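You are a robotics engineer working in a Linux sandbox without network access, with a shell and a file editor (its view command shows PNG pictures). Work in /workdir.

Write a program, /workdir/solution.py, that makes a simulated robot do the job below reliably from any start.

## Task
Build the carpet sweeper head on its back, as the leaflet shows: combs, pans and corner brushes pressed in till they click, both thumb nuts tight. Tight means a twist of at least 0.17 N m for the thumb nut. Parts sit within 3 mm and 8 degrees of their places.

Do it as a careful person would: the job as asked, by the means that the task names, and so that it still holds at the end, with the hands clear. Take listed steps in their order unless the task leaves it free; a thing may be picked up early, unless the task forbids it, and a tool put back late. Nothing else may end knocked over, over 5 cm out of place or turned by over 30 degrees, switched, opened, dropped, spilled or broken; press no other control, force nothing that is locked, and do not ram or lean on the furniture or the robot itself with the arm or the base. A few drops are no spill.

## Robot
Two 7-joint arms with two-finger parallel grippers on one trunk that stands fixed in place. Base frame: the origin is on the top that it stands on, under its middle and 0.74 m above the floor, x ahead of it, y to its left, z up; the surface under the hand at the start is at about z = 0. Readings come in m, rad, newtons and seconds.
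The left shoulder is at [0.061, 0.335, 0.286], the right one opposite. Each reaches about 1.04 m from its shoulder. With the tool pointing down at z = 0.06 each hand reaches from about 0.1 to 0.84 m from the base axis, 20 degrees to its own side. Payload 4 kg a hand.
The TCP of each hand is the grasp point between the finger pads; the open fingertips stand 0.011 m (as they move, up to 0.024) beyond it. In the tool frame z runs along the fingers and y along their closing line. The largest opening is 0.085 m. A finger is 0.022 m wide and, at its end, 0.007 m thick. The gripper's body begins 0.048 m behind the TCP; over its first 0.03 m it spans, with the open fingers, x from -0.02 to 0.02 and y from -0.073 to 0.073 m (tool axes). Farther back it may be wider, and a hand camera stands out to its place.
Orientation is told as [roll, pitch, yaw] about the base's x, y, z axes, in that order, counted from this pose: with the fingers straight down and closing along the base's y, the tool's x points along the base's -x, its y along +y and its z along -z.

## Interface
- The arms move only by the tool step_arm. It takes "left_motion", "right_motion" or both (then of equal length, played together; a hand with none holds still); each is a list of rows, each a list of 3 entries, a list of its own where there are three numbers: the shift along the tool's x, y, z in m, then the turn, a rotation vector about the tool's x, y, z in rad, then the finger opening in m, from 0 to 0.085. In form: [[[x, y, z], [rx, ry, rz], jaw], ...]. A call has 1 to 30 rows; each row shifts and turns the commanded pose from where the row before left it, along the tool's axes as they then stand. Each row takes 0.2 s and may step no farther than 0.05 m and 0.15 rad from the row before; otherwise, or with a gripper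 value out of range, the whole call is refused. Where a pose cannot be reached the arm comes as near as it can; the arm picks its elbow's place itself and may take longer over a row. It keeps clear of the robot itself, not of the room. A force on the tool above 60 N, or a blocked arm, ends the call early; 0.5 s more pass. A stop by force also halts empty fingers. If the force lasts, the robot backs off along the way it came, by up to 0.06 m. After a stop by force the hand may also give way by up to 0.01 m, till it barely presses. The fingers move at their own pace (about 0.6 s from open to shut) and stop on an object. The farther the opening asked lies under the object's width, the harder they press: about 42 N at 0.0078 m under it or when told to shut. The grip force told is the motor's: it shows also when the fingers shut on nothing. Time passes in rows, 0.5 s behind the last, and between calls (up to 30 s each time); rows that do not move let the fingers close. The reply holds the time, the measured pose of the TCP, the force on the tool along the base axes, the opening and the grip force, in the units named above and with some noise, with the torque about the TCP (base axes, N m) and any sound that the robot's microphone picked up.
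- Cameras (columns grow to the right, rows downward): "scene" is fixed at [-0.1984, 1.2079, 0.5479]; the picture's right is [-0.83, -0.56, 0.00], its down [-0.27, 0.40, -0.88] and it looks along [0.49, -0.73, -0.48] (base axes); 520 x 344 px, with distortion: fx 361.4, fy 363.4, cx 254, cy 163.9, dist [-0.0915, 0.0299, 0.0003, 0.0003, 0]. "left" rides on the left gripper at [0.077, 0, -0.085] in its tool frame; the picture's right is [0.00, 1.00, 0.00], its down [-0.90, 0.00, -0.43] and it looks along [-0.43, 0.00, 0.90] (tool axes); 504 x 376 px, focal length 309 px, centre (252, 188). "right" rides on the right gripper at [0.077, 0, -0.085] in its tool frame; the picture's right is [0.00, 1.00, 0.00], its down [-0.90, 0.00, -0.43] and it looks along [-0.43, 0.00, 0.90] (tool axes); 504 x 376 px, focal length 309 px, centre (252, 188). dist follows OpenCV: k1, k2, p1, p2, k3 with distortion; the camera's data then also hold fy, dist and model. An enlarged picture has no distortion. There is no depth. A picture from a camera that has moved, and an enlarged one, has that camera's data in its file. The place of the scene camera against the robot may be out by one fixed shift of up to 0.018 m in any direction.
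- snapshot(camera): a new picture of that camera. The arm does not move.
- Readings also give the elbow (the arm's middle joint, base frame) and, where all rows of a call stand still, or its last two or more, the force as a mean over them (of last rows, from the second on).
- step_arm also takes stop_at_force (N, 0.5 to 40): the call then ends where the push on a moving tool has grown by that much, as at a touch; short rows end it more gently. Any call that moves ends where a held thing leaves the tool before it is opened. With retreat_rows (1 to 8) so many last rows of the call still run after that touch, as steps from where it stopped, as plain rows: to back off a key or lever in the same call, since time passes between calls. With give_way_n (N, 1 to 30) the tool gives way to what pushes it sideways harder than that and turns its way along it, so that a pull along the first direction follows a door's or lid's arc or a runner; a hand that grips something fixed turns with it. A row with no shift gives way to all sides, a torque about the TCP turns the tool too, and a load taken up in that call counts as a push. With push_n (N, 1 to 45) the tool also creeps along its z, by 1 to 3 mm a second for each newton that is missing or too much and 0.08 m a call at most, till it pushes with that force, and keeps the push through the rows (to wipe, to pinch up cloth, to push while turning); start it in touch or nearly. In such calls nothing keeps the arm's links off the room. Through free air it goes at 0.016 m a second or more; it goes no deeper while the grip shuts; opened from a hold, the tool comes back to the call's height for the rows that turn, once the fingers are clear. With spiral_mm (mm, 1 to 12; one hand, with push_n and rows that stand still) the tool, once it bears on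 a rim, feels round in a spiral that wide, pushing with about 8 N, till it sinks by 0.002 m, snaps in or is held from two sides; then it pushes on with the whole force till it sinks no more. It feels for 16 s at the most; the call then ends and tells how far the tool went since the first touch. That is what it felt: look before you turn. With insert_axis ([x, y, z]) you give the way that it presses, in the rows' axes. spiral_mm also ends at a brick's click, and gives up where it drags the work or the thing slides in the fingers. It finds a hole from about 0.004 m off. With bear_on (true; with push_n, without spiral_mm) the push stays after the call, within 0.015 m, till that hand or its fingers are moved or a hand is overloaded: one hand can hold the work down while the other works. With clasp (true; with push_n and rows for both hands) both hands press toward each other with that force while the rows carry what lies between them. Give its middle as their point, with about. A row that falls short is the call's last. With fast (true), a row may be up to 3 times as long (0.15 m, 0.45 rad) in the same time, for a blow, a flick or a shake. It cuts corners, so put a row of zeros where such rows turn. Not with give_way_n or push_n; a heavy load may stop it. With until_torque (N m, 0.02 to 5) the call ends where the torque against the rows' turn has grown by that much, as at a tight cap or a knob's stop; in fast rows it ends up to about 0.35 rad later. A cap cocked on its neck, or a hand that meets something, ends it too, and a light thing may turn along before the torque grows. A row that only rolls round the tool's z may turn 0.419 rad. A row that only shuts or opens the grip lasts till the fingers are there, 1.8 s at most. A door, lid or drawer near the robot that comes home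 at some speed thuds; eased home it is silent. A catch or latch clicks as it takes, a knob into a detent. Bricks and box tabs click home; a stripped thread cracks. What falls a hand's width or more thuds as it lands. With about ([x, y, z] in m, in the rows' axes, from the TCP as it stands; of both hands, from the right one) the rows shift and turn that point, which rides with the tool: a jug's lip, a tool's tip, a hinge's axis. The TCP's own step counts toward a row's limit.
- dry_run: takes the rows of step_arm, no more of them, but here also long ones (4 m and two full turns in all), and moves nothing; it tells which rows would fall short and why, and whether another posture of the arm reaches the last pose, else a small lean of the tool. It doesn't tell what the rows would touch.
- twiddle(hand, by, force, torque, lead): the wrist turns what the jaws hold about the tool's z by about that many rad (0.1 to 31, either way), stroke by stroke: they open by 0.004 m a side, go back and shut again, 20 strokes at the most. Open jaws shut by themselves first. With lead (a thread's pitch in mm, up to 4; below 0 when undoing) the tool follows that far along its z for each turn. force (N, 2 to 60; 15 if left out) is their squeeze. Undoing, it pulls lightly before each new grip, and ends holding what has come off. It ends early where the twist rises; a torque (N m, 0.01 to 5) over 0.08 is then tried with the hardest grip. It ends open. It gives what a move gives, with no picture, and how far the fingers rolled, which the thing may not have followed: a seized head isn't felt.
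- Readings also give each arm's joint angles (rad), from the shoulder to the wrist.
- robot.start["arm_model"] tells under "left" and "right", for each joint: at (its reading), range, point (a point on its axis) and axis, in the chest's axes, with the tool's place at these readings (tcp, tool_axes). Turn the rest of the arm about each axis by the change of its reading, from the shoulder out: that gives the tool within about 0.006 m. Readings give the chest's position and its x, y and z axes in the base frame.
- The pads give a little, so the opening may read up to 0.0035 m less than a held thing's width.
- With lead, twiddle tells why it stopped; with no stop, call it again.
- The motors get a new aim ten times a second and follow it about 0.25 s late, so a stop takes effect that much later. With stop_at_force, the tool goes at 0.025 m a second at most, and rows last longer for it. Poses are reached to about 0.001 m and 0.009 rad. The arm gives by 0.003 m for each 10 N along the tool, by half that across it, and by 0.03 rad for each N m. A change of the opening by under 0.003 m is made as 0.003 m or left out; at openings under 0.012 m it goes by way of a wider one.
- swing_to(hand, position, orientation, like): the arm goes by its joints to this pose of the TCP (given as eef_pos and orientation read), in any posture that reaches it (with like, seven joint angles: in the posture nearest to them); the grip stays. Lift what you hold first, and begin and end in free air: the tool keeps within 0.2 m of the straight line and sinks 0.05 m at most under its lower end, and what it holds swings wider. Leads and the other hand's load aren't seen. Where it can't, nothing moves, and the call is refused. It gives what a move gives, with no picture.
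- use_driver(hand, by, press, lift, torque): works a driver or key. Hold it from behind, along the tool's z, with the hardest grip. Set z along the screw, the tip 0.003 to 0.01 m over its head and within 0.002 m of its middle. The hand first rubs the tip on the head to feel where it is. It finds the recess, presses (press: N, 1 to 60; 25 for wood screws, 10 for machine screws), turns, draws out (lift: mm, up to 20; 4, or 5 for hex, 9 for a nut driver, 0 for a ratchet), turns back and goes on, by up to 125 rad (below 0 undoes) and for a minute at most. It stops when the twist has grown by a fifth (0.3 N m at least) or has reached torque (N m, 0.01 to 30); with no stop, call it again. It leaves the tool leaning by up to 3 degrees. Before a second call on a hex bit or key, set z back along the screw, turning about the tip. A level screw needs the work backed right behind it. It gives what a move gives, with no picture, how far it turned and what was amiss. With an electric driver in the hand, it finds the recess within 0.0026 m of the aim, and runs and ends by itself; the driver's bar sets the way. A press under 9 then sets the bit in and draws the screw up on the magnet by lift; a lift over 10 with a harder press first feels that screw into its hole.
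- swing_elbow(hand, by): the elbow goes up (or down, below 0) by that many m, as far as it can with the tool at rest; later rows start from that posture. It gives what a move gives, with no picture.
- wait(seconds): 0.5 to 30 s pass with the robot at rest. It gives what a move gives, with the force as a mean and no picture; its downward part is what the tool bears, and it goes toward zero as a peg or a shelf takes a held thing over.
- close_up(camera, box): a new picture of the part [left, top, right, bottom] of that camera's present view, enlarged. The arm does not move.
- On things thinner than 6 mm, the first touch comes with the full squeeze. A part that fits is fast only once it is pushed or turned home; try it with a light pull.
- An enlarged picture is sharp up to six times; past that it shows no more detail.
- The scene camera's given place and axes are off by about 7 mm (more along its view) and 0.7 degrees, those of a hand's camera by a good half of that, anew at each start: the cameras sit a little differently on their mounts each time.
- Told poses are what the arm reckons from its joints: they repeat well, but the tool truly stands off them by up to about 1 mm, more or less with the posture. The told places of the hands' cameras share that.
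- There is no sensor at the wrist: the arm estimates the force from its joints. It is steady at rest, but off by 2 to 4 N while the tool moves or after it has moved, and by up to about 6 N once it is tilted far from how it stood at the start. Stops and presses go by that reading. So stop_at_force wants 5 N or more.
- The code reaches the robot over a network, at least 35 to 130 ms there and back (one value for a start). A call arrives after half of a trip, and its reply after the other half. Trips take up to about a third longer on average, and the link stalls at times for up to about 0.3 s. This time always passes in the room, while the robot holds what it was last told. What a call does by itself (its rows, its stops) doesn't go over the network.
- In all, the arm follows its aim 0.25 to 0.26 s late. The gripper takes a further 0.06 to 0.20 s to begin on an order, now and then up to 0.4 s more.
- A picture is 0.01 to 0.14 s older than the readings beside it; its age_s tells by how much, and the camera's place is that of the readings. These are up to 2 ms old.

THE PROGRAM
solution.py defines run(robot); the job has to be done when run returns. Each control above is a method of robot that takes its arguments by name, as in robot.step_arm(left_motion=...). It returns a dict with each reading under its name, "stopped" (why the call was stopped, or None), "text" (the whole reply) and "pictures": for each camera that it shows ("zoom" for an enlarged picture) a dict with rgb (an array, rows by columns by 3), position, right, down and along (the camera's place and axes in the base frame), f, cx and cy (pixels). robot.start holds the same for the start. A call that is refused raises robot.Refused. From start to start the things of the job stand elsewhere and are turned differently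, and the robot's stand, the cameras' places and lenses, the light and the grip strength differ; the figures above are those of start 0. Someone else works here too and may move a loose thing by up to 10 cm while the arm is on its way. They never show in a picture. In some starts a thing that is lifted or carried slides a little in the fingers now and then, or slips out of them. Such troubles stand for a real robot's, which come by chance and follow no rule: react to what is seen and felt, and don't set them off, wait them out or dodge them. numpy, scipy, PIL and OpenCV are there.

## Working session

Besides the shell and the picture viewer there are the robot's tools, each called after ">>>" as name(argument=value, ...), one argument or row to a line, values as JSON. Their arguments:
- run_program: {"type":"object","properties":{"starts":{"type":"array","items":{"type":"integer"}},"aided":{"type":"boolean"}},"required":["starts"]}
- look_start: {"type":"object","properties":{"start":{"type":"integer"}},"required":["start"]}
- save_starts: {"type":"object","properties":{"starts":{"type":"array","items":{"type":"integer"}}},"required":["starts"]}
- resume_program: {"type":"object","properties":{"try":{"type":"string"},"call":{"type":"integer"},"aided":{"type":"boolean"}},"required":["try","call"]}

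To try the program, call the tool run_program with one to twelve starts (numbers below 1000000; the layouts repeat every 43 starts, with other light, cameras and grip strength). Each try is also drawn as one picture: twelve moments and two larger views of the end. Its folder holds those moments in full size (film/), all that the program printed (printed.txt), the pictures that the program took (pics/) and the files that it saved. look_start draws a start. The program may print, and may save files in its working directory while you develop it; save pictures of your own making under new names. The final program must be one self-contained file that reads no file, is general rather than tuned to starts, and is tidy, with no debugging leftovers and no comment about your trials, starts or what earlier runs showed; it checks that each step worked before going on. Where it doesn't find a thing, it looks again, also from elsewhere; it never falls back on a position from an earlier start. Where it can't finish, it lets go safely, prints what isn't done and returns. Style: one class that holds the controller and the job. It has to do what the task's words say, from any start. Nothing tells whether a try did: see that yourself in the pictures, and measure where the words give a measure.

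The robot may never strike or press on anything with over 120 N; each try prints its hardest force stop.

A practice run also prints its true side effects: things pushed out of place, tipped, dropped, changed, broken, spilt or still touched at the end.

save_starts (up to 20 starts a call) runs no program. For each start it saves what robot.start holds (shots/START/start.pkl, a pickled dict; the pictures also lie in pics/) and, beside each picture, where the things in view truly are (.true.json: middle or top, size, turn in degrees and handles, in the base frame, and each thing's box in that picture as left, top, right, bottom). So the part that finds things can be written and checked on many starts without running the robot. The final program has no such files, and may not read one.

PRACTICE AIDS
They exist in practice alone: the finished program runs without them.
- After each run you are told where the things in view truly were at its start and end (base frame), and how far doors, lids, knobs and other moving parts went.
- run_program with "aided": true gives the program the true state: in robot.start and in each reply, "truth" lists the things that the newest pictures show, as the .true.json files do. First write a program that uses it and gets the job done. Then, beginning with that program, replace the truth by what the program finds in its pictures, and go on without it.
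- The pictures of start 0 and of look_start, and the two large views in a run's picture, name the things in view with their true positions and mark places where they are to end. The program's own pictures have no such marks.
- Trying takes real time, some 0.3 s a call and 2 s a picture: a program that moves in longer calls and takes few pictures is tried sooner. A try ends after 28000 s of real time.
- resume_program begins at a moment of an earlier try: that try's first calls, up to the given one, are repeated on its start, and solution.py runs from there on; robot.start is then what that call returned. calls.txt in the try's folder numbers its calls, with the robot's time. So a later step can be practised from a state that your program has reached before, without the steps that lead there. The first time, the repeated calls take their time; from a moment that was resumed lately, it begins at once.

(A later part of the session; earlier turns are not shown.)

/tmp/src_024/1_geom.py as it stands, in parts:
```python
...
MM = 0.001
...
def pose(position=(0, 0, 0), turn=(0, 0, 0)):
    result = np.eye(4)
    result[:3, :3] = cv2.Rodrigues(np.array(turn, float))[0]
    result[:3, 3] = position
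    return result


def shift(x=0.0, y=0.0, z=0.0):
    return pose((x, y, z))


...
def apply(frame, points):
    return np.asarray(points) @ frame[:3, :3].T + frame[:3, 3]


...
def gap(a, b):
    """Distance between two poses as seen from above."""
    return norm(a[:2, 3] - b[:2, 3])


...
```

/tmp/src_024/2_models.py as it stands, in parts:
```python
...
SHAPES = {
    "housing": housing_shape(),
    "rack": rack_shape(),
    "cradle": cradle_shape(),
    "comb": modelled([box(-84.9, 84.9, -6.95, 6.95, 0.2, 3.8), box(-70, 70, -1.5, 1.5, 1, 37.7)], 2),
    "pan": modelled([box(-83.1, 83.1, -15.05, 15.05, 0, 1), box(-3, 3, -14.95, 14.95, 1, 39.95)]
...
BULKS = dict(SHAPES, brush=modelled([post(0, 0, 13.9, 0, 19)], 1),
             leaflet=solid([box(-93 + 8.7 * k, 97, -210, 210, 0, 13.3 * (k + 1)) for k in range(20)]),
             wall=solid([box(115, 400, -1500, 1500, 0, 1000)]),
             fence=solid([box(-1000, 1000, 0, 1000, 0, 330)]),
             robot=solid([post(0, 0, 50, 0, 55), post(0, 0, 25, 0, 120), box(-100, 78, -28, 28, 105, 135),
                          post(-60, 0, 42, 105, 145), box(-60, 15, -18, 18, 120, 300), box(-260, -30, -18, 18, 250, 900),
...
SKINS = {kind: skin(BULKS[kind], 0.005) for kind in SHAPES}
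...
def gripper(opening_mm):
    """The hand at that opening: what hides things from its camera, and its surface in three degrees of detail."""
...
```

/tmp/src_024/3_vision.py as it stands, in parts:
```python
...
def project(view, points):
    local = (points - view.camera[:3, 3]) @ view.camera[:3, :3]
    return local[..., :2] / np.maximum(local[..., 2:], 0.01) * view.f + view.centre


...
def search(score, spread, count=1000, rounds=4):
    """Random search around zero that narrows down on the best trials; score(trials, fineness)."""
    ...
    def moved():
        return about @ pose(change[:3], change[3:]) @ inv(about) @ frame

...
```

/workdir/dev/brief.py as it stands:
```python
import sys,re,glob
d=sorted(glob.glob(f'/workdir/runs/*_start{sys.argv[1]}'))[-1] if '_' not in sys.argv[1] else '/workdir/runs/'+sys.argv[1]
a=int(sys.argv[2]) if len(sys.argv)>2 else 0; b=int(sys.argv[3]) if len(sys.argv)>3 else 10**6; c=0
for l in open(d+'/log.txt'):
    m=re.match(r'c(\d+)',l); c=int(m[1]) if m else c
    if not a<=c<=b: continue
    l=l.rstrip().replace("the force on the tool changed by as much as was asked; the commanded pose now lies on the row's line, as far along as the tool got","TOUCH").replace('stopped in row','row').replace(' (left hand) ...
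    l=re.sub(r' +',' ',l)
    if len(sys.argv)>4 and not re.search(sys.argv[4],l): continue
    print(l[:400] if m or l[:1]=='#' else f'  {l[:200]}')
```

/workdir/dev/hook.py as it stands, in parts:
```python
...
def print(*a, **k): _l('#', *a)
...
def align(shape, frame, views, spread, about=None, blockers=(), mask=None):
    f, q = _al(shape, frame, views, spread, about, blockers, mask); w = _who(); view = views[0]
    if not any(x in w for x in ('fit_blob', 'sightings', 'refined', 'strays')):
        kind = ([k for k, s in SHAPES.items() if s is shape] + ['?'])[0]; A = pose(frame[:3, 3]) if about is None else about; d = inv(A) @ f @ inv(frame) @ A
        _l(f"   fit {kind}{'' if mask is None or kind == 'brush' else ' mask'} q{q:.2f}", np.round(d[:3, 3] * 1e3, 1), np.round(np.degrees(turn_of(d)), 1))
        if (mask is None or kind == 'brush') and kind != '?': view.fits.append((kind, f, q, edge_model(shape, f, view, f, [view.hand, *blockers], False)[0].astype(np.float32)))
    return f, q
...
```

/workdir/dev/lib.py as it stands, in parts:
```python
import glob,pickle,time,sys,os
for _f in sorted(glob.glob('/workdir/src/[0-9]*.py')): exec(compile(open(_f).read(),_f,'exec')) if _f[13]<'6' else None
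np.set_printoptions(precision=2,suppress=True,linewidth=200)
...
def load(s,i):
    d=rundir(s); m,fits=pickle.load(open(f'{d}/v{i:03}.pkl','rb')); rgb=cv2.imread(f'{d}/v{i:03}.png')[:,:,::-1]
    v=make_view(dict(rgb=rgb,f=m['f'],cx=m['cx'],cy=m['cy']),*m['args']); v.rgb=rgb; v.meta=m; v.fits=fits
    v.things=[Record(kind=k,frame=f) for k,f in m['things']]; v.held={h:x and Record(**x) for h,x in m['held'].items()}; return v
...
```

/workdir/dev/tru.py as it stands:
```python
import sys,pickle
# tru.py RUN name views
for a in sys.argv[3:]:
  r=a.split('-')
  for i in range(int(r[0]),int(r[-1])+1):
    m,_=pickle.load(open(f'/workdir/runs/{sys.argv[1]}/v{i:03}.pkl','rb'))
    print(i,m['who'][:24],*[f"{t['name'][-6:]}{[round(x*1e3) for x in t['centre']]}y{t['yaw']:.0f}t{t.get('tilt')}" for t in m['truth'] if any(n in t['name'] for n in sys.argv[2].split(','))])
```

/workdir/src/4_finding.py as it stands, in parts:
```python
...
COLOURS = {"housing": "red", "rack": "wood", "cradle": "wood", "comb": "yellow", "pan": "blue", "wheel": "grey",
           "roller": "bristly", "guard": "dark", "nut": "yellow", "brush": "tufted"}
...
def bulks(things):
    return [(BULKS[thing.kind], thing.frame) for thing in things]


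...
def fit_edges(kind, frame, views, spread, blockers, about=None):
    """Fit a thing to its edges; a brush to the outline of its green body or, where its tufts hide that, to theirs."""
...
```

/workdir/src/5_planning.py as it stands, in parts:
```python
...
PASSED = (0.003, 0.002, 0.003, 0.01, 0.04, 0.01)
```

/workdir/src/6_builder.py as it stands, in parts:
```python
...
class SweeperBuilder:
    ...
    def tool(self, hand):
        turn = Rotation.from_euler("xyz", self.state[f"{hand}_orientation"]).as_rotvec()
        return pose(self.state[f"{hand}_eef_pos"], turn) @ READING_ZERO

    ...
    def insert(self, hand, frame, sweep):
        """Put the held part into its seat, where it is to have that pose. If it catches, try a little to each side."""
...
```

```bash
cd /workdir && cat dev/show.py; python3 dev/show.py 033_start28 2 2 11 12 13 15; python3 dev/tru.py 033_start28 comb,housing 11 12 13 14 15 16
```

```text
import sys,pickle,cv2,numpy as np,glob
# show.py run cols scale ids...
d=glob.glob(f'/workdir/runs/*{sys.argv[1]}')[-1] if not sys.argv[1][0].isdigit() or '_' in sys.argv[1] else sorted(glob.glob(f'/workdir/runs/*_start{sys.argv[1]}'))[-1]
cols=int(sys.argv[2]);k=float(sys.argv[3]);ims=[]
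for a in sys.argv[4:]:
  r=a.rstrip('r').split('-')
  for i in range(int(r[0]),int(r[-1])+1):
    im=cv2.resize(cv2.imread(f'{d}/v{i:03}.png'),None,fx=k,fy=k,interpolation=cv2.INTER_CUBIC if k>1 else cv2.INTER_AREA); m,fits=pickle.load(open(f'{d}/v{i:03}.pkl','rb'))
    if not a.endswith('r'):
      for kind,f,q,px in fits:
        for p in np.round((px+.5)*k-.5).astype(int): im[p[1],p[0]]=(255,255,0) if kind in('housing','rack','cradle') else (255,0,255) if kind in('comb','nut') else (0,255,255)
    cv2.putText(im,f"{i} {m['who']} "+' '.join(f'{x[0]}{x[2]:.2f}' for x in fits),(2,10),0,.4,(255,255,255),1); ims.append(im)
while len(ims)%cols: ims.append(ims[0]*0)
cv2.imwrite('/workdir/v/a.png',np.vstack([np.hstack(ims[i:i+cols]) for i in range(0,len(ims),cols)]))
11 take/grip/_lk ousing[310, 166, 30]y-90t0 h comb[459, 291, 5]y90t99 h comb[451, 30, 5]y89t99
12 hand_over/_lk ousing[310, 166, 30]y-90t0 h comb[459, 291, 5]y90t99 h comb[288, -73, 192]y38t52
13 hand_over/grip/_lk ousing[310, 166, 30]y-90t0 h comb[459, 291, 5]y90t99 h comb[288, -73, 192]y38t52
14 insert/take_aim/_lk ousing[310, 166, 30]y-90t0 h comb[459, 291, 5]y90t99 h comb[357, 210, 171]y89t0
15 insert/take_aim/_lk ousing[310, 166, 30]y-90t0 h comb[459, 291, 5]y90t99 h comb[357, 171, 65]y90t1
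16 insert/take_aim/_lk ousing[310, 166, 30]y-90t0 h comb[459, 291, 5]y90t99 h comb[357, 210, 170]y90t3
```

View /workdir/v/a.png

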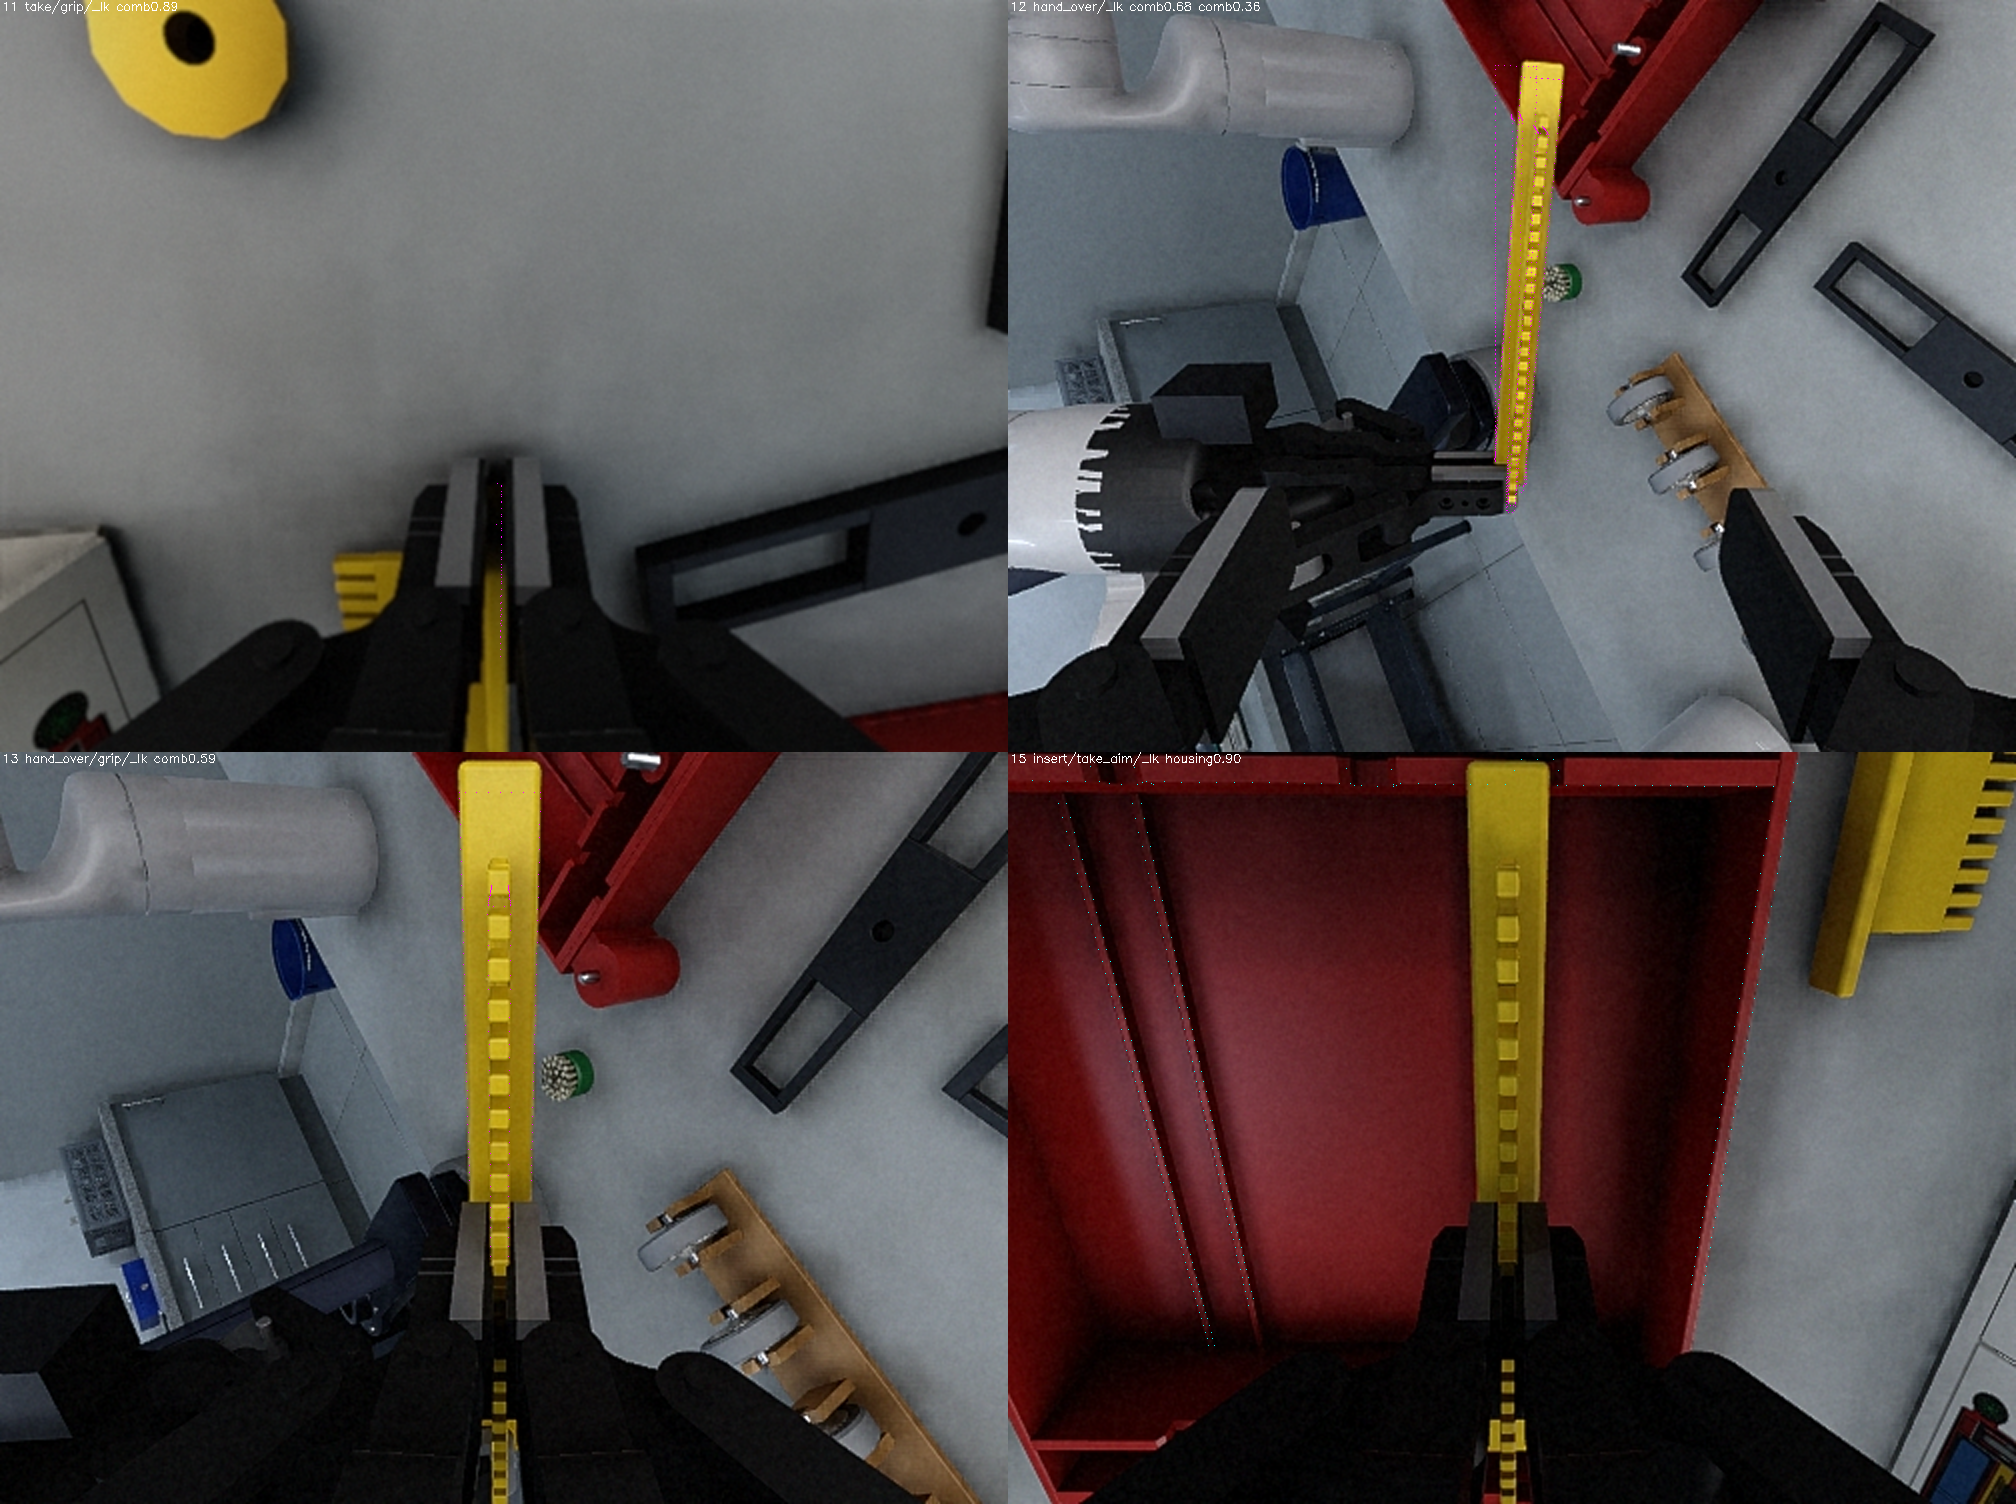

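```bash
cd /workdir && cat > dev/t_basin.py <<'E'
"""How often does a fit come back from a disturbed start? t_basin.py who-regex spreadname n"""
import sys; sys.path.insert(0,'/workdir/dev'); from lib import *
import re,collections
rng=np.random.default_rng(0); res=collections.defaultdict(list); spread=np.array(eval(sys.argv[2])); N=int(sys.argv[3]); every=int(sys.argv[4]) if len(sys.argv)>4 else 1; n=0
for d in sorted(glob.glob('/workdir/runs/0[23]*_start*')):
    for m in re.finditer(r'view (\d+) (\S+)',open(d+'/log.txt').read()):
        if not re.search(sys.argv[1],m[2]): continue
        n+=1
        if n%every: continue
        try: v=load(d.split('/')[-1],int(m[1]))
        except Exception: continue
        if not v.fits: continue
        kind,f,q,px=max(v.fits[-2:],key=lambda x:x[2]) if 'hand_over' in m[2] else v.fits[-1]
        if kind=='brush': continue
        bl=bulks([t for t in v.things if t.kind in SHAPES and gap(t.frame,f)<.25 and gap(t.frame,f)>.012]); about=None
        for h,H in v.held.items():
            if H and H.kind==kind: about=f@inv(H.tool_part); bl=[(gripper(round(H.width/MM)).shape,about)]
            elif H: bl.append((BULKS[H.kind],v.tool@H.tool_part))
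        if q<.85:
            if 'hand_over' not in m[2]: continue
            f,q=max((align(SHAPES[kind],f@shift(dx*MM),[v],np.multiply(spread,.3),about,bl) for dx in (-6,-4,-2,0,2,4,6)),key=lambda x:x[1])
        A=pose(f[:3,3]) if about is None else about
        for k in range(N):
            e=rng.normal(size=6)*spread*.8
            g,s=align(SHAPES[kind],A@pose(e[:3],e[3:])@inv(A)@f,[v],spread,about,bl)
            P=SKINS[kind][::9]; err=norm(project(v,apply(g,P))-project(v,apply(f,P)),axis=1).mean()*norm(f[:3,3]-v.camera[:3,3])/v.f*1e3
            res[kind].append(err)
for k,e in res.items(): e=np.array(e); print(k,len(e),'med %.2f'%np.median(e),'>1mm %.3f'%np.mean(e>1),'>2mm %.3f'%np.mean(e>2))
E
export OMP_NUM_THREADS=1
(time python3 dev/t_basin.py '^hand_over/_lk' PASSED 25) 2>&1 | grep -v -E "^$|user|sys" & (time python3 dev/t_basin.py '^take/_lk' 'np.multiply(ON_TABLE,.5)' 2 3) 2>&1 | grep -v -E "^$|user|sys"; wait
```

```text
comb 200 med 0.30 >1mm 0.195 >2mm 0.130
real	0m16.294s
comb 50 med 0.09 >1mm 0.020 >2mm 0.000
roller 4 med 0.04 >1mm 0.000 >2mm 0.000
guard 68 med 0.04 >1mm 0.000 >2mm 0.000
nut 54 med 0.09 >1mm 0.000 >2mm 0.000
pan 26 med 0.05 >1mm 0.000 >2mm 0.000
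wheel 4 med 0.08 >1mm 0.000 >2mm 0.000
real	0m19.556s
```

```bash
cd /workdir && cp -r src /tmp/src_033 && python3 - <<'E'
import sys; sys.path.insert(0,'dev'); from ed import sub
sub(3,"""        if np.percentile(norm(slopes * spread * doubt, axis=1), 90) > 1:
            change += best_overlay(scans, slopes, spread, doubt, change)
        if doubt < 1:
            change, share = snap_to_edges(scans, normals, slopes, scale, spread, change)
    return moved(), share
""","""        rare = (normals @ np.linalg.eigh(normals.T @ normals)[1][:, 0]) ** 4 + 1e-9
        weights = 1 + rare / rare.mean()
        if np.percentile(norm(slopes * spread * doubt, axis=1), 90) > 1:
            change += best_overlay(scans, slopes, weights, spread, doubt, change)
        if doubt < 1:
            change, hits = snap_to_edges(scans, slopes, scale, spread, change)
            share = np.average(hits, weights=weights)
    return moved(), share
""",
"def best_overlay(scans, slopes, spread, doubt, change):","def best_overlay(scans, slopes, weights, spread, doubt, change):",
"    slopes = slopes[some]\n","    slopes, weights = slopes[some], np.float32(weights[some] / weights[some].sum())\n",
"table.ravel()[index + starts].mean(1) - 0.003","table.ravel()[index + starts] @ weights - 0.003",
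"def snap_to_edges(scans, normals, slopes, scale, spread, start):","def snap_to_edges(scans, slopes, scale, spread, start):",
'''"""Robust least squares on the nearest strong edges. In the share of hits, the rarest direction counts extra."""''','''"""Robust least squares on the nearest strong edges. Gives the change of pose, and which points lie on an edge."""''',
"""    rare = (normals @ np.linalg.eigh(normals.T @ normals)[1][:, 0]) ** 4 + 1e-9
    return change, np.average((strength > 5) & (np.abs(miss) < 1.5 * tolerance), weights=1 + rare / rare.mean())
""","""    return change, (strength > 5) & (np.abs(miss) < 1.5 * tolerance)
""",
"""    Gives the fitted pose and the share of the model's edge points that lie on an edge (NaN if too few show).
""","""    Gives the fitted pose and the share of the model's edge points that lie on an edge (NaN if too few show).
    Edges in the rarest direction count extra, so that the ends of a long part hold it lengthwise.
""")
E
export OMP_NUM_THREADS=1
(time python3 dev/t_basin.py '^hand_over/_lk' PASSED 25) 2>&1 | grep -v -E "^$|user|sys" & (time python3 dev/t_basin.py '^take/_lk' 'np.multiply(ON_TABLE,.5)' 2 3) 2>&1 | grep -v -E "^$|user|sys"; wait
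```

```text
comb 200 med 0.27 >1mm 0.195 >2mm 0.095
real	0m16.276s
comb 50 med 0.09 >1mm 0.000 >2mm 0.000
roller 4 med 0.04 >1mm 0.000 >2mm 0.000
guard 68 med 0.04 >1mm 0.000 >2mm 0.000
nut 54 med 0.09 >1mm 0.000 >2mm 0.000
pan 26 med 0.05 >1mm 0.000 >2mm 0.000
wheel 4 med 0.08 >1mm 0.000 >2mm 0.000
real	0m17.298s
```

```bash
cd /workdir && cat > /tmp/t_ho2.py <<'E'
import sys; sys.path.insert(0,'/workdir/dev'); from lib import *
import re
rng=np.random.default_rng(0); spread=np.array(PASSED)
for d in sorted(glob.glob('/workdir/runs/0[23]*_start*')):
    for m in re.finditer(r'view (\d+) (hand_over/_lk)',open(d+'/log.txt').read()):
        v=load(d.split('/')[-1],int(m[1])); kind,f,q,px=max(v.fits,key=lambda x:x[2])
        H=[x for x in v.held.values() if x][0]; about=f@inv(H.tool_part); bl=[(gripper(round(H.width/MM)).shape,about)]
        f,q=max((align(SHAPES[kind],f@shift(dx*MM),[v],np.multiply(spread,.3),about,bl) for dx in (-6,-4,-2,0,2,4,6)),key=lambda x:x[1])
        P=SKINS[kind][::9]; E=lambda g:norm(project(v,apply(g,P))-project(v,apply(f,P)),axis=1).mean()*norm(f[:3,3]-v.camera[:3,3])/v.f*1e3
        R=[]
        for k in range(20):
            e=rng.normal(size=6)*spread*.8; s0=about@pose(e[:3],e[3:])@inv(about)@f
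            a=align(SHAPES[kind],s0,[v],spread,about,bl)
            c=align(BULKS[kind],s0,[v],spread,about,bl,'yellow'); c=align(SHAPES[kind],c[0],[v],spread*.3,about,bl)
            b=align(SHAPES[kind],a[0],[v],spread*[1,.3,1,.3,.3,.3],about,bl)
            ms=max([align(SHAPES[kind],a[0]@shift(dx*MM),[v],spread*.3,about,bl) for dx in (-4,0,4)],key=lambda x:x[1])
            R.append([E(a[0]),E(c[0]),E(max(a,c,key=lambda x:x[1])[0]),E(max(a,b,key=lambda x:x[1])[0]),E(ms[0])])
        print(d[-11:],m[1],round(q,2),'wide, col, best(w,c), best(w,again), multi  >1.5mm:',(np.array(R)>1.5).sum(0))
E
OMP_NUM_THREADS=1 python3 /tmp/t_ho2.py
```

```text
024_start12 17 0.99 wide, col, best(w,c), best(w,again), multi  >1.5mm: [1 0 0 0 1]
024_start19 17 0.95 wide, col, best(w,c), best(w,again), multi  >1.5mm: [ 0 18  2  0  0]
024_start22 17 0.66 wide, col, best(w,c), best(w,again), multi  >1.5mm: [12  5  8 12 10]
/024_start7 17 0.98 wide, col, best(w,c), best(w,again), multi  >1.5mm: [2 0 0 1 1]
033_start26 17 0.97 wide, col, best(w,c), best(w,again), multi  >1.5mm: [0 3 0 0 0]
033_start28 12 0.99 wide, col, best(w,c), best(w,again), multi  >1.5mm: [1 1 0 1 1]
033_start28 37 1.0 wide, col, best(w,c), best(w,again), multi  >1.5mm: [2 0 0 0 2]
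033_start29 17 1.0 wide, col, best(w,c), best(w,again), multi  >1.5mm: [0 0 0 0 0]
```

```bash
cd /workdir && python3 - <<'E'
import sys; sys.path.insert(0,'dev'); from ed import sub
sub(6,"""        fits = [fit_edges(part.kind, expected, [view], np.multiply(PASSED, doubt), blockers, self.tool(giver))
                for doubt in (1, 0.3)]
""","""        outline = align(BULKS[part.kind], expected, [view], PASSED, self.tool(giver), blockers, COLOURS[part.kind])[0]
        fits = [fit_edges(part.kind, start, [view], np.multiply(PASSED, doubt), blockers, self.tool(giver))
                for start, doubt in ((expected, 1), (outline, 0.3))]
""")
E
export OMP_NUM_THREADS=1
sed "s#/workdir/src/#/tmp/src_033/#; s#_f\[13\]#_f[13]#" dev/lib.py > /tmp/lib.py; sed "s#/workdir/dev#/tmp#" dev/t_basin.py > /tmp/t_basin.py
(echo new; python3 dev/t_basin.py 'take_aim|confirm' 'np.multiply(ON_TABLE,.5)' 1 2;python3 dev/t_basin.py '^take/_lk' 'ON_TABLE' 2 2 ) > /tmp/o1 & (echo old; python3 /tmp/t_basin.py 'take_aim|confirm' 'np.multiply(ON_TABLE,.5)' 1 2; python3 /tmp/t_basin.py '^take/_lk' 'ON_TABLE' 2 2) > /tmp/o2; wait; cat /tmp/o1 /tmp/o2
```

```text
new
housing 292 med 0.14 >1mm 0.106 >2mm 0.072
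guard 21 med 0.03 >1mm 0.000 >2mm 0.000
nut 19 med 0.07 >1mm 0.000 >2mm 0.000
comb 74 med 0.14 >1mm 0.041 >2mm 0.041
pan 24 med 0.08 >1mm 0.000 >2mm 0.000
roller 10 med 0.05 >1mm 0.000 >2mm 0.000
guard 98 med 0.07 >1mm 0.000 >2mm 0.000
nut 94 med 0.18 >1mm 0.000 >2mm 0.000
wheel 6 med 0.12 >1mm 0.000 >2mm 0.000
old
housing 292 med 0.14 >1mm 0.110 >2mm 0.068
guard 21 med 0.03 >1mm 0.000 >2mm 0.000
nut 19 med 0.07 >1mm 0.000 >2mm 0.000
comb 74 med 0.16 >1mm 0.054 >2mm 0.054
pan 24 med 0.08 >1mm 0.000 >2mm 0.000
roller 10 med 0.05 >1mm 0.000 >2mm 0.000
guard 98 med 0.07 >1mm 0.000 >2mm 0.000
nut 94 med 0.18 >1mm 0.000 >2mm 0.000
wheel 6 med 0.11 >1mm 0.167 >2mm 0.167
```

```bash
cd /workdir && python3 dev/brief.py 033_start16 322 362 | cut -c1-200 | grep -v mask; python3 dev/tru.py 033_start16 roller,housing 55 56 57 58 59 60 61 62 63
```

```text
c322 t507 l lower/touch_down/feel n8 [275.7 136.3 64.5] F [0.6, 1.1, 2.8] o16.8 g50 row 6: TOUCH
c323 t509 l lower/touch_down/bear n4 [275.7 136.3 64.5] F [0.25, 1.04, 2.56] o16.8 g50
# lower roller False [-0.3 -0.2 2.8]
c325 t511 l insert/take_aim/travel n6 [315.9 97.4 163.5] F [0.5, -0.1, 0.6] o16.8 g50
c326 view 58 insert/take_aim/_lk
   fit ? q0.96 [-0.4 0. -0.2] [-0. 2.1 0. ]
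   fit housing q0.93 [-0.1 0.1 -0.1] [-0. -0. -0.]
   fit housing q0.93 [-0.1 0.1 -0.1] [-0. -0. -0.]
c327 t515 l insert/take_aim n7 [275.4 136.1 86.6] F [1.7, -1.5, -0.3] o16.8 g50
c328 view 59 insert/take_aim/_lk
   fit ? q0.98 [-0.2 -0. 0.2] [-0. -0.1 -0. ]
   fit housing q0.83 [0.7 0.1 0.7] [-0.1 0. 0. ]
c330 t516 l _lw/lower/settle n2 [276.7 135.3 87.5] F [1.8, -1.3, -0.3] o16.8 g50
c331 t518 l _lw/lower/settle n2 [275.3 136.3 87.4] F [1.0, -0.8, -0.8] o16.8 g50
c332 t519 l _lw/lower/settle n2 [276.6 135.3 87.1] F [1.7, -0.7, -0.6] o16.8 g50
c333 t520 l _lw/lower/settle n2 [276.2 136.5 87.7] F [1.6, -0.6, -0.3] o16.8 g50
c334 t521 l _lw/lower/settle n2 [276.2 136.5 87.6] F [1.5, -0.9, -0.2] o16.8 g50
c335 t522 l _lw/lower/settle n2 [276.4 135.5 87.6] F [1.9, -0.4, -0.7] o16.8 g50
c336 t523 l _lw/lower/feel n4 [275.8 136. 72.2] F [0.6, -1.7, 0.8] o16.8 g50
c337 t524 l _lw/lower/settle n2 [275.7 136.1 71.7] F [1.2, -0.8, 0.6] o16.8 g49
c338 t525 l _lw/lower/touch_down n3 [275.8 136.1 71.7] F [1.21, -1.05, 0.59] o16.8 g50
c339 t527 l lower/touch_down/feel n8 [275.3 135.6 64.6] F [1.0, -0.9, 1.9] o16.8 g50 row 7: TOUCH
c340 t529 l lower/touch_down/bear n4 [275.3 135.6 64.6] F [0.55, -0.67, 4.33] o16.8 g50
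# lower roller False [-0.8 -0.3 3. ]
c342 t531 l insert/take_aim/travel n6 [316.7 96.6 162.7] F [-1.4, -1.6, 0.6] o16.8 g50
c343 view 60 insert/take_aim/_lk
   fit ? q0.97 [-0.5 -0. -0.2] [-0. 2.3 0. ]
   fit housing q0.96 [-0.2 0.1 -0.1] [ 0. -0. 0.]
   fit housing q0.92 [-0.2 -0.1 -0.1] [ 0. -0. 0.]
c344 t535 l insert/take_aim n7 [275.6 135.8 86.8] F [-0.2, -0.3, -0.3] o16.8 g50
c345 view 61 insert/take_aim/_lk
   fit ? q0.98 [-0.2 -0. 0.2] [-0. -0.1 0. ]
   fit housing q0.89 [0.4 0.1 0.6] [-0.3 0.1 0. ]
c347 t537 l _lw/lower/settle n2 [276.6 133.3 87.6] F [-0.8, -0.1, -0.7] o16.8 g50
c348 t538 l _lw/lower/settle n2 [275.5 133.1 87. ] F [-1.1, -1.0, -1.0] o16.8 g50
c349 t539 l _lw/lower/settle n2 [276.5 133.6 87.8] F [-0.6, -1.3, -0.6] o16.8 g50
c350 t540 l _lw/lower/settle n2 [275.4 133.5 87.4] F [0.2, -1.5, -0.5] o16.8 g50
c351 t541 l _lw/lower/settle n2 [275.9 133.8 87.3] F [0.3, -1.7, -0.1] o16.8 g50
c352 t542 l _lw/lower/settle n2 [275.8 133.4 87.9] F [0.6, -0.8, 0.0] o16.8 g50
c353 t543 l _lw/lower/feel n4 [275.7 133.2 71.3] F [0.5, -1.2, 0.8] o16.8 g50
c354 t544 l _lw/lower/touch_down n3 [275.8 133.1 71.4] F [0.82, -0.98, 0.94] o16.8 g50
c355 t546 l lower/touch_down/feel n8 [275.3 133.5 63.9] F [1.0, 0.0, -0.1] o16.8 g50 row 7: TOUCH
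c356 t548 l lower/touch_down/bear n4 [275.9 133.4 62.9] F [0.84, -0.13, -0.41] o16.8 g50
# lower roller True [-0. -0.1 1.4]
c357 t549 l let_go/release/set_jaw n2 [275.9 133.3 62.9] F [0.68, 0.16, -0.01] o21.6 g0
c358 t551 l let_go/release/back_off n5 [285. 125.4 106.5] F [0.2, 0.3, 0.8] o21.6 g0
c359 t552 l insert/confirm/back_off n3 [297.1 113.5 164. ] F [-1.0, -2.0, 0.9] o85.1 g0
c360 view 62 insert/confirm/_lk
   fit housing q0.91 [-0.3 0.7 -0.3] [-0. -0. 0.]
   fit housing q0.92 [-0.3 0.6 -0.4] [-0. -0. -0.]
   fit roller q0.40 [-1.5 0.9 2.4] [-0. 0.3 0.3]
# Trouble: the roller does not lie in its seat.
c361 t556 l withdraw n4 [306.3 105.8 206.9] F [-0.7, 1.5, 0.4] o85.1 g0
55 take/grip/_lk ousing[294, 143, 30]y99t0 roller[177, 483, 28]y-107t11 roller[246, 462, 28]y-107t10
56 insert/take_aim/_lk ousing[294, 143, 30]y99t0 roller[177, 483, 28]y-107t11 roller[312, 99, 142]y99t10
57 insert/take_aim/_lk ousing[294, 143, 30]y99t0 roller[177, 483, 28]y-107t11 roller[272, 139, 65]y99t10
58 insert/take_aim/_lk ousing[293, 143, 30]y99t0 roller[177, 483, 28]y-107t11 roller[312, 99, 142]y99t10
59 insert/take_aim/_lk ousing[293, 143, 30]y99t0 roller[177, 483, 28]y-107t11 roller[271, 139, 65]y99t10
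60 insert/take_aim/_lk ousing[293, 143, 30]y99t0 roller[177, 483, 28]y-107t11 roller[313, 99, 142]y100t11
61 insert/take_aim/_lk ousing[293, 143, 30]y99t0 roller[177, 483, 28]y-107t11 roller[272, 139, 65]y99t10
62 insert/confirm/_lk ousing[293, 144, 30]y99t0 roller[177, 483, 28]y-107t11 roller[271, 136, 34]y99t11
63 sweep/look_at/_lk ousing[293, 144, 30]y99t0 roller[177, 483, 28]y-107t11 roller[271, 136, 34]y99t11
```

```bash
cd /workdir && for s in 23 26 30 17; do echo == $s; grep -B9 -A9 -E "lower (pan|wheel) False" runs/033_start$s/log.txt | grep -v -E "mask|settle" | cut -c1-200; done
```

```text
== 23
c156 view 28 insert/take_aim/_lk
   fit ? q0.77 [ 0.1  0.  -0. ] [0.  0.1 0. ]
   fit housing q0.77 [-2.  -0.3  0.5] [0.  0.1 0.2]
c162 t264 l _lw/lower/feel n8 [185.2 189.9  84.4] F [0.5, -0.2, 0.4] o6.1 g53 stopped in row 4 (left hand): the force on the tool changed by as much as was asked; the commanded pose now lies on the ro
#    lower pan False [-0.1 -0.3 34.8]
c164 t266 l insert/take_aim/travel n4 [225.1 191.7 166.5] F [0.4, -1.3, 0.3] o6.1 g53 
c165 view 29 insert/take_aim/_lk
   fit ? q0.74 [-0.  0. -0.] [-0.  -0.2  0. ]
   fit housing q0.85 [-0.1 -0.  -0.2] [ 0.  -0.  -0.1]
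   fit housing q0.85 [-0.1 -0.  -0.2] [ 0.  -0.  -0.1]
c166 t269 l insert/take_aim n6 [186.9 190.5  93.1] F [-0.9, -1.2, -0.7] o6.1 g53 
c167 view 30 insert/take_aim/_lk
== 26
   fit housing q0.79 [ 0.  -0.2 -0.4] [ 0.   0.  -0.1]
   fit housing q0.81 [ 0.  -0.2 -0.4] [ 0.   0.  -0.1]
c169 t287 l insert/take_aim n8 [198.5  20.4  91.8] F [-0.7, -0.8, 1.2] o5.9 g42 
c170 view 30 insert/take_aim/_lk
   fit ? q0.92 [ 0.1  0.  -0.1] [-0.   0.1  0. ]
   fit housing q0.71 [-1.5 -0.4  0.2] [0.1 0.1 0.2]
c173 t290 l _lw/lower/feel n8 [196.5  19.7  87.4] F [0.3, -0.5, 2.0] o5.9 g42 stopped in row 3 (left hand): the force on the tool changed by as much as was asked; the commanded pose now lies on the ro
#    lower pan False [-0.1  0.4 39. ]
c175 t292 l insert/take_aim/travel n6 [236.4  59.1 197. ] F [-1.6, 0.3, -0.8] o5.9 g43 
c176 view 31 insert/take_aim/_lk
   fit ? q0.93 [ 0. -0. -0.] [-0.  -0.2  0. ]
   fit housing q0.79 [-0.1 -0.2 -0.4] [ 0.  0. -0.]
   fit housing q0.78 [-0.1 -0.2 -0.4] [ 0.  0. -0.]
c177 t296 l insert/take_aim n8 [196.9  20.4  91.2] F [-1.1, -1.0, 0.6] o5.9 g42 
c178 view 32 insert/take_aim/_lk
== 30
   fit housing q0.88 [-0.   0.  -0.1] [ 0.1 -0.  -0. ]
c148 t246 l insert/take_aim n6 [201.8 267.1  99.1] F [-0.3, -1.8, -0.3] o5.9 g51 
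c149 view 28 insert/take_aim/_lk
   fit ? q0.84 [ 0. -0.  0.] [ 0.  -0.1 -0. ]
   fit housing q0.68 [-1.7  0.1  0.3] [-0.   0.1  0. ]
c153 t250 l _lw/lower/feel n8 [199.9 267.8  90.6] F [1.5, -0.9, -0.5] o5.9 g50 stopped in row 4 (left hand): the force on the tool changed by as much as was asked; the commanded pose now lies on the r
#    lower pan False [ 0.2 -0.1 35.2]
c155 t251 l insert/take_aim/travel n4 [239.1 268.8 172.7] F [1.3, -0.8, -1.0] o5.9 g50 
c156 view 29 insert/take_aim/_lk
   fit ? q0.84 [ 0.   0.  -0.1] [-0.1  0.   0. ]
   fit housing q0.92 [-0.1  0.  -0.1] [ 0.1 -0.  -0. ]
   fit housing q0.91 [-0.1  0.  -0.1] [ 0.1 -0.  -0. ]
c157 t255 l insert/take_aim n6 [201.  267.1  99.7] F [0.6, -1.7, 0.3] o5.9 g50 
c158 view 30 insert/take_aim/_lk
== 17
c295 view 51 insert/take_aim/_lk
   fit ? q0.86 [-0.   0.  -0.1] [ 0.   0.4 -0. ]
   fit housing q0.83 [ 0.2 -0.7 -0.2] [-0.  -0.1  0.1]
c298 t478 l _lw/lower/feel n5 [247.  372.8  81.4] F [-0.1, -0.1, 1.5] o12.0 g56 
c300 t480 l _lw/lower/touch_down n3 [246.7 374.4  82.5] F [0.17, 0.02, -0.57] o12.0 g56 
c301 t482 l lower/touch_down/feel n8 [246.3 375.1  78.7] F [0.4, -1.1, -0.4] o12.0 g56 stopped in row 5 (left hand): the force on the tool changed by as much as was asked; the commanded pose now lies 
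c302 t484 l lower/touch_down/bear n4 [246.9 374.4  77.8] F [-0.74, 0.18, 0.24] o12.0 g56 
#    lower wheel False [0.1 0.3 5.6]
c304 t486 l insert/take_aim/travel n6 [286.9 334.  177.6] F [-0.3, 1.0, -0.4] o12.0 g56 
c305 view 52 insert/take_aim/_lk
   fit ? q0.86 [-0.  -0.   0.2] [ 0.  -0.4 -0. ]
   fit housing q0.63 [-0.3 -0.4  0. ] [ 0.  -0.  -0.2]
   fit housing q0.63 [-0.3 -0.4  0. ] [ 0.  -0.  -0.2]
c306 t489 l insert/take_aim n7 [246.4 375.1 102.2] F [0.0, 0.5, 0.6] o12.0 g56 
c307 view 53 insert/take_aim/_lk
```

```bash
cd /workdir && cat dev/multi.py | head -20; python3 dev/multi.py 2 2 033_start23:28 033_start23:30 033_start26:30 033_start26:32; for s in 23 26 30; do grep -A3 -E "view (28|30|32) " runs/033_start$s/log.txt | grep -E "view|fit housing q"; done; python3 dev/tru.py 033_start23 pan,housing 27 28 29 30;  python3 dev/tru.py 033_start26 pan,housing 29 30 31 32
```

```text
import sys,subprocess,cv2,numpy as np
# multi.py cols scale run:id ...
ims=[]
for a in sys.argv[3:]:
    r,i=a.split(':'); subprocess.run(['python3','/workdir/dev/show.py',r,'1',sys.argv[2],i]); ims.append(cv2.imread('/workdir/v/a.png'))
c=int(sys.argv[1])
while len(ims)%c: ims.append(ims[0]*0)
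cv2.imwrite('/workdir/v/a.png',np.vstack([np.hstack(ims[i:i+c]) for i in range(0,len(ims),c)]))
c156 view 28 insert/take_aim/_lk
   fit housing q0.77 [-2.  -0.3  0.5] [0.  0.1 0.2]
c167 view 30 insert/take_aim/_lk
   fit housing q0.94 [-0.1 -0.3  0.4] [-0.   0.1  0.1]
c190 view 32 take/_lk
c164 view 28 take/grip/_lk
c170 view 30 insert/take_aim/_lk
   fit housing q0.71 [-1.5 -0.4  0.2] [0.1 0.1 0.2]
c178 view 32 insert/take_aim/_lk
   fit housing q0.90 [ 0.  -0.1  0.3] [ 0.   0.1 -0. ]
c149 view 28 insert/take_aim/_lk
   fit housing q0.68 [-1.7  0.1  0.3] [-0.   0.1  0. ]
c158 view 30 insert/take_aim/_lk
   fit housing q0.90 [-0.2  0.   0.3] [ 0.   0.1 -0. ]
c182 view 32 take/_lk
27 insert/take_aim/_lk ousing[259, 197, 30]y96t0 st pan[334, 205, 24]y-85t0 st pan[227, 190, 144]y-85t0
28 insert/take_aim/_lk ousing[259, 197, 30]y96t0 st pan[334, 205, 24]y-85t0 st pan[184, 190, 69]y-84t0
29 insert/take_aim/_lk ousing[258, 197, 30]y96t0 st pan[333, 204, 24]y-85t0 st pan[221, 191, 142]y-84t1
30 insert/take_aim/_lk ousing[258, 197, 30]y96t0 st pan[333, 204, 24]y-85t0 st pan[183, 190, 68]y-85t0
29 insert/take_aim/_lk ousing[270, 37, 30]y-77t0 st pan[237, 59, 172]y-77t0 st pan[344, 54, 24]y-77t0
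30 insert/take_aim/_lk ousing[270, 37, 30]y-77t0 st pan[197, 20, 68]y-77t1 st pan[344, 54, 24]y-77t0
31 insert/take_aim/_lk ousing[270, 37, 30]y-77t0 st pan[235, 59, 173]y-76t1 st pan[344, 54, 24]y-77t0
32 insert/take_aim/_lk ousing[270, 37, 30]y-77t0 st pan[195, 20, 68]y-77t1 st pan[344, 54, 24]y-77t0
```

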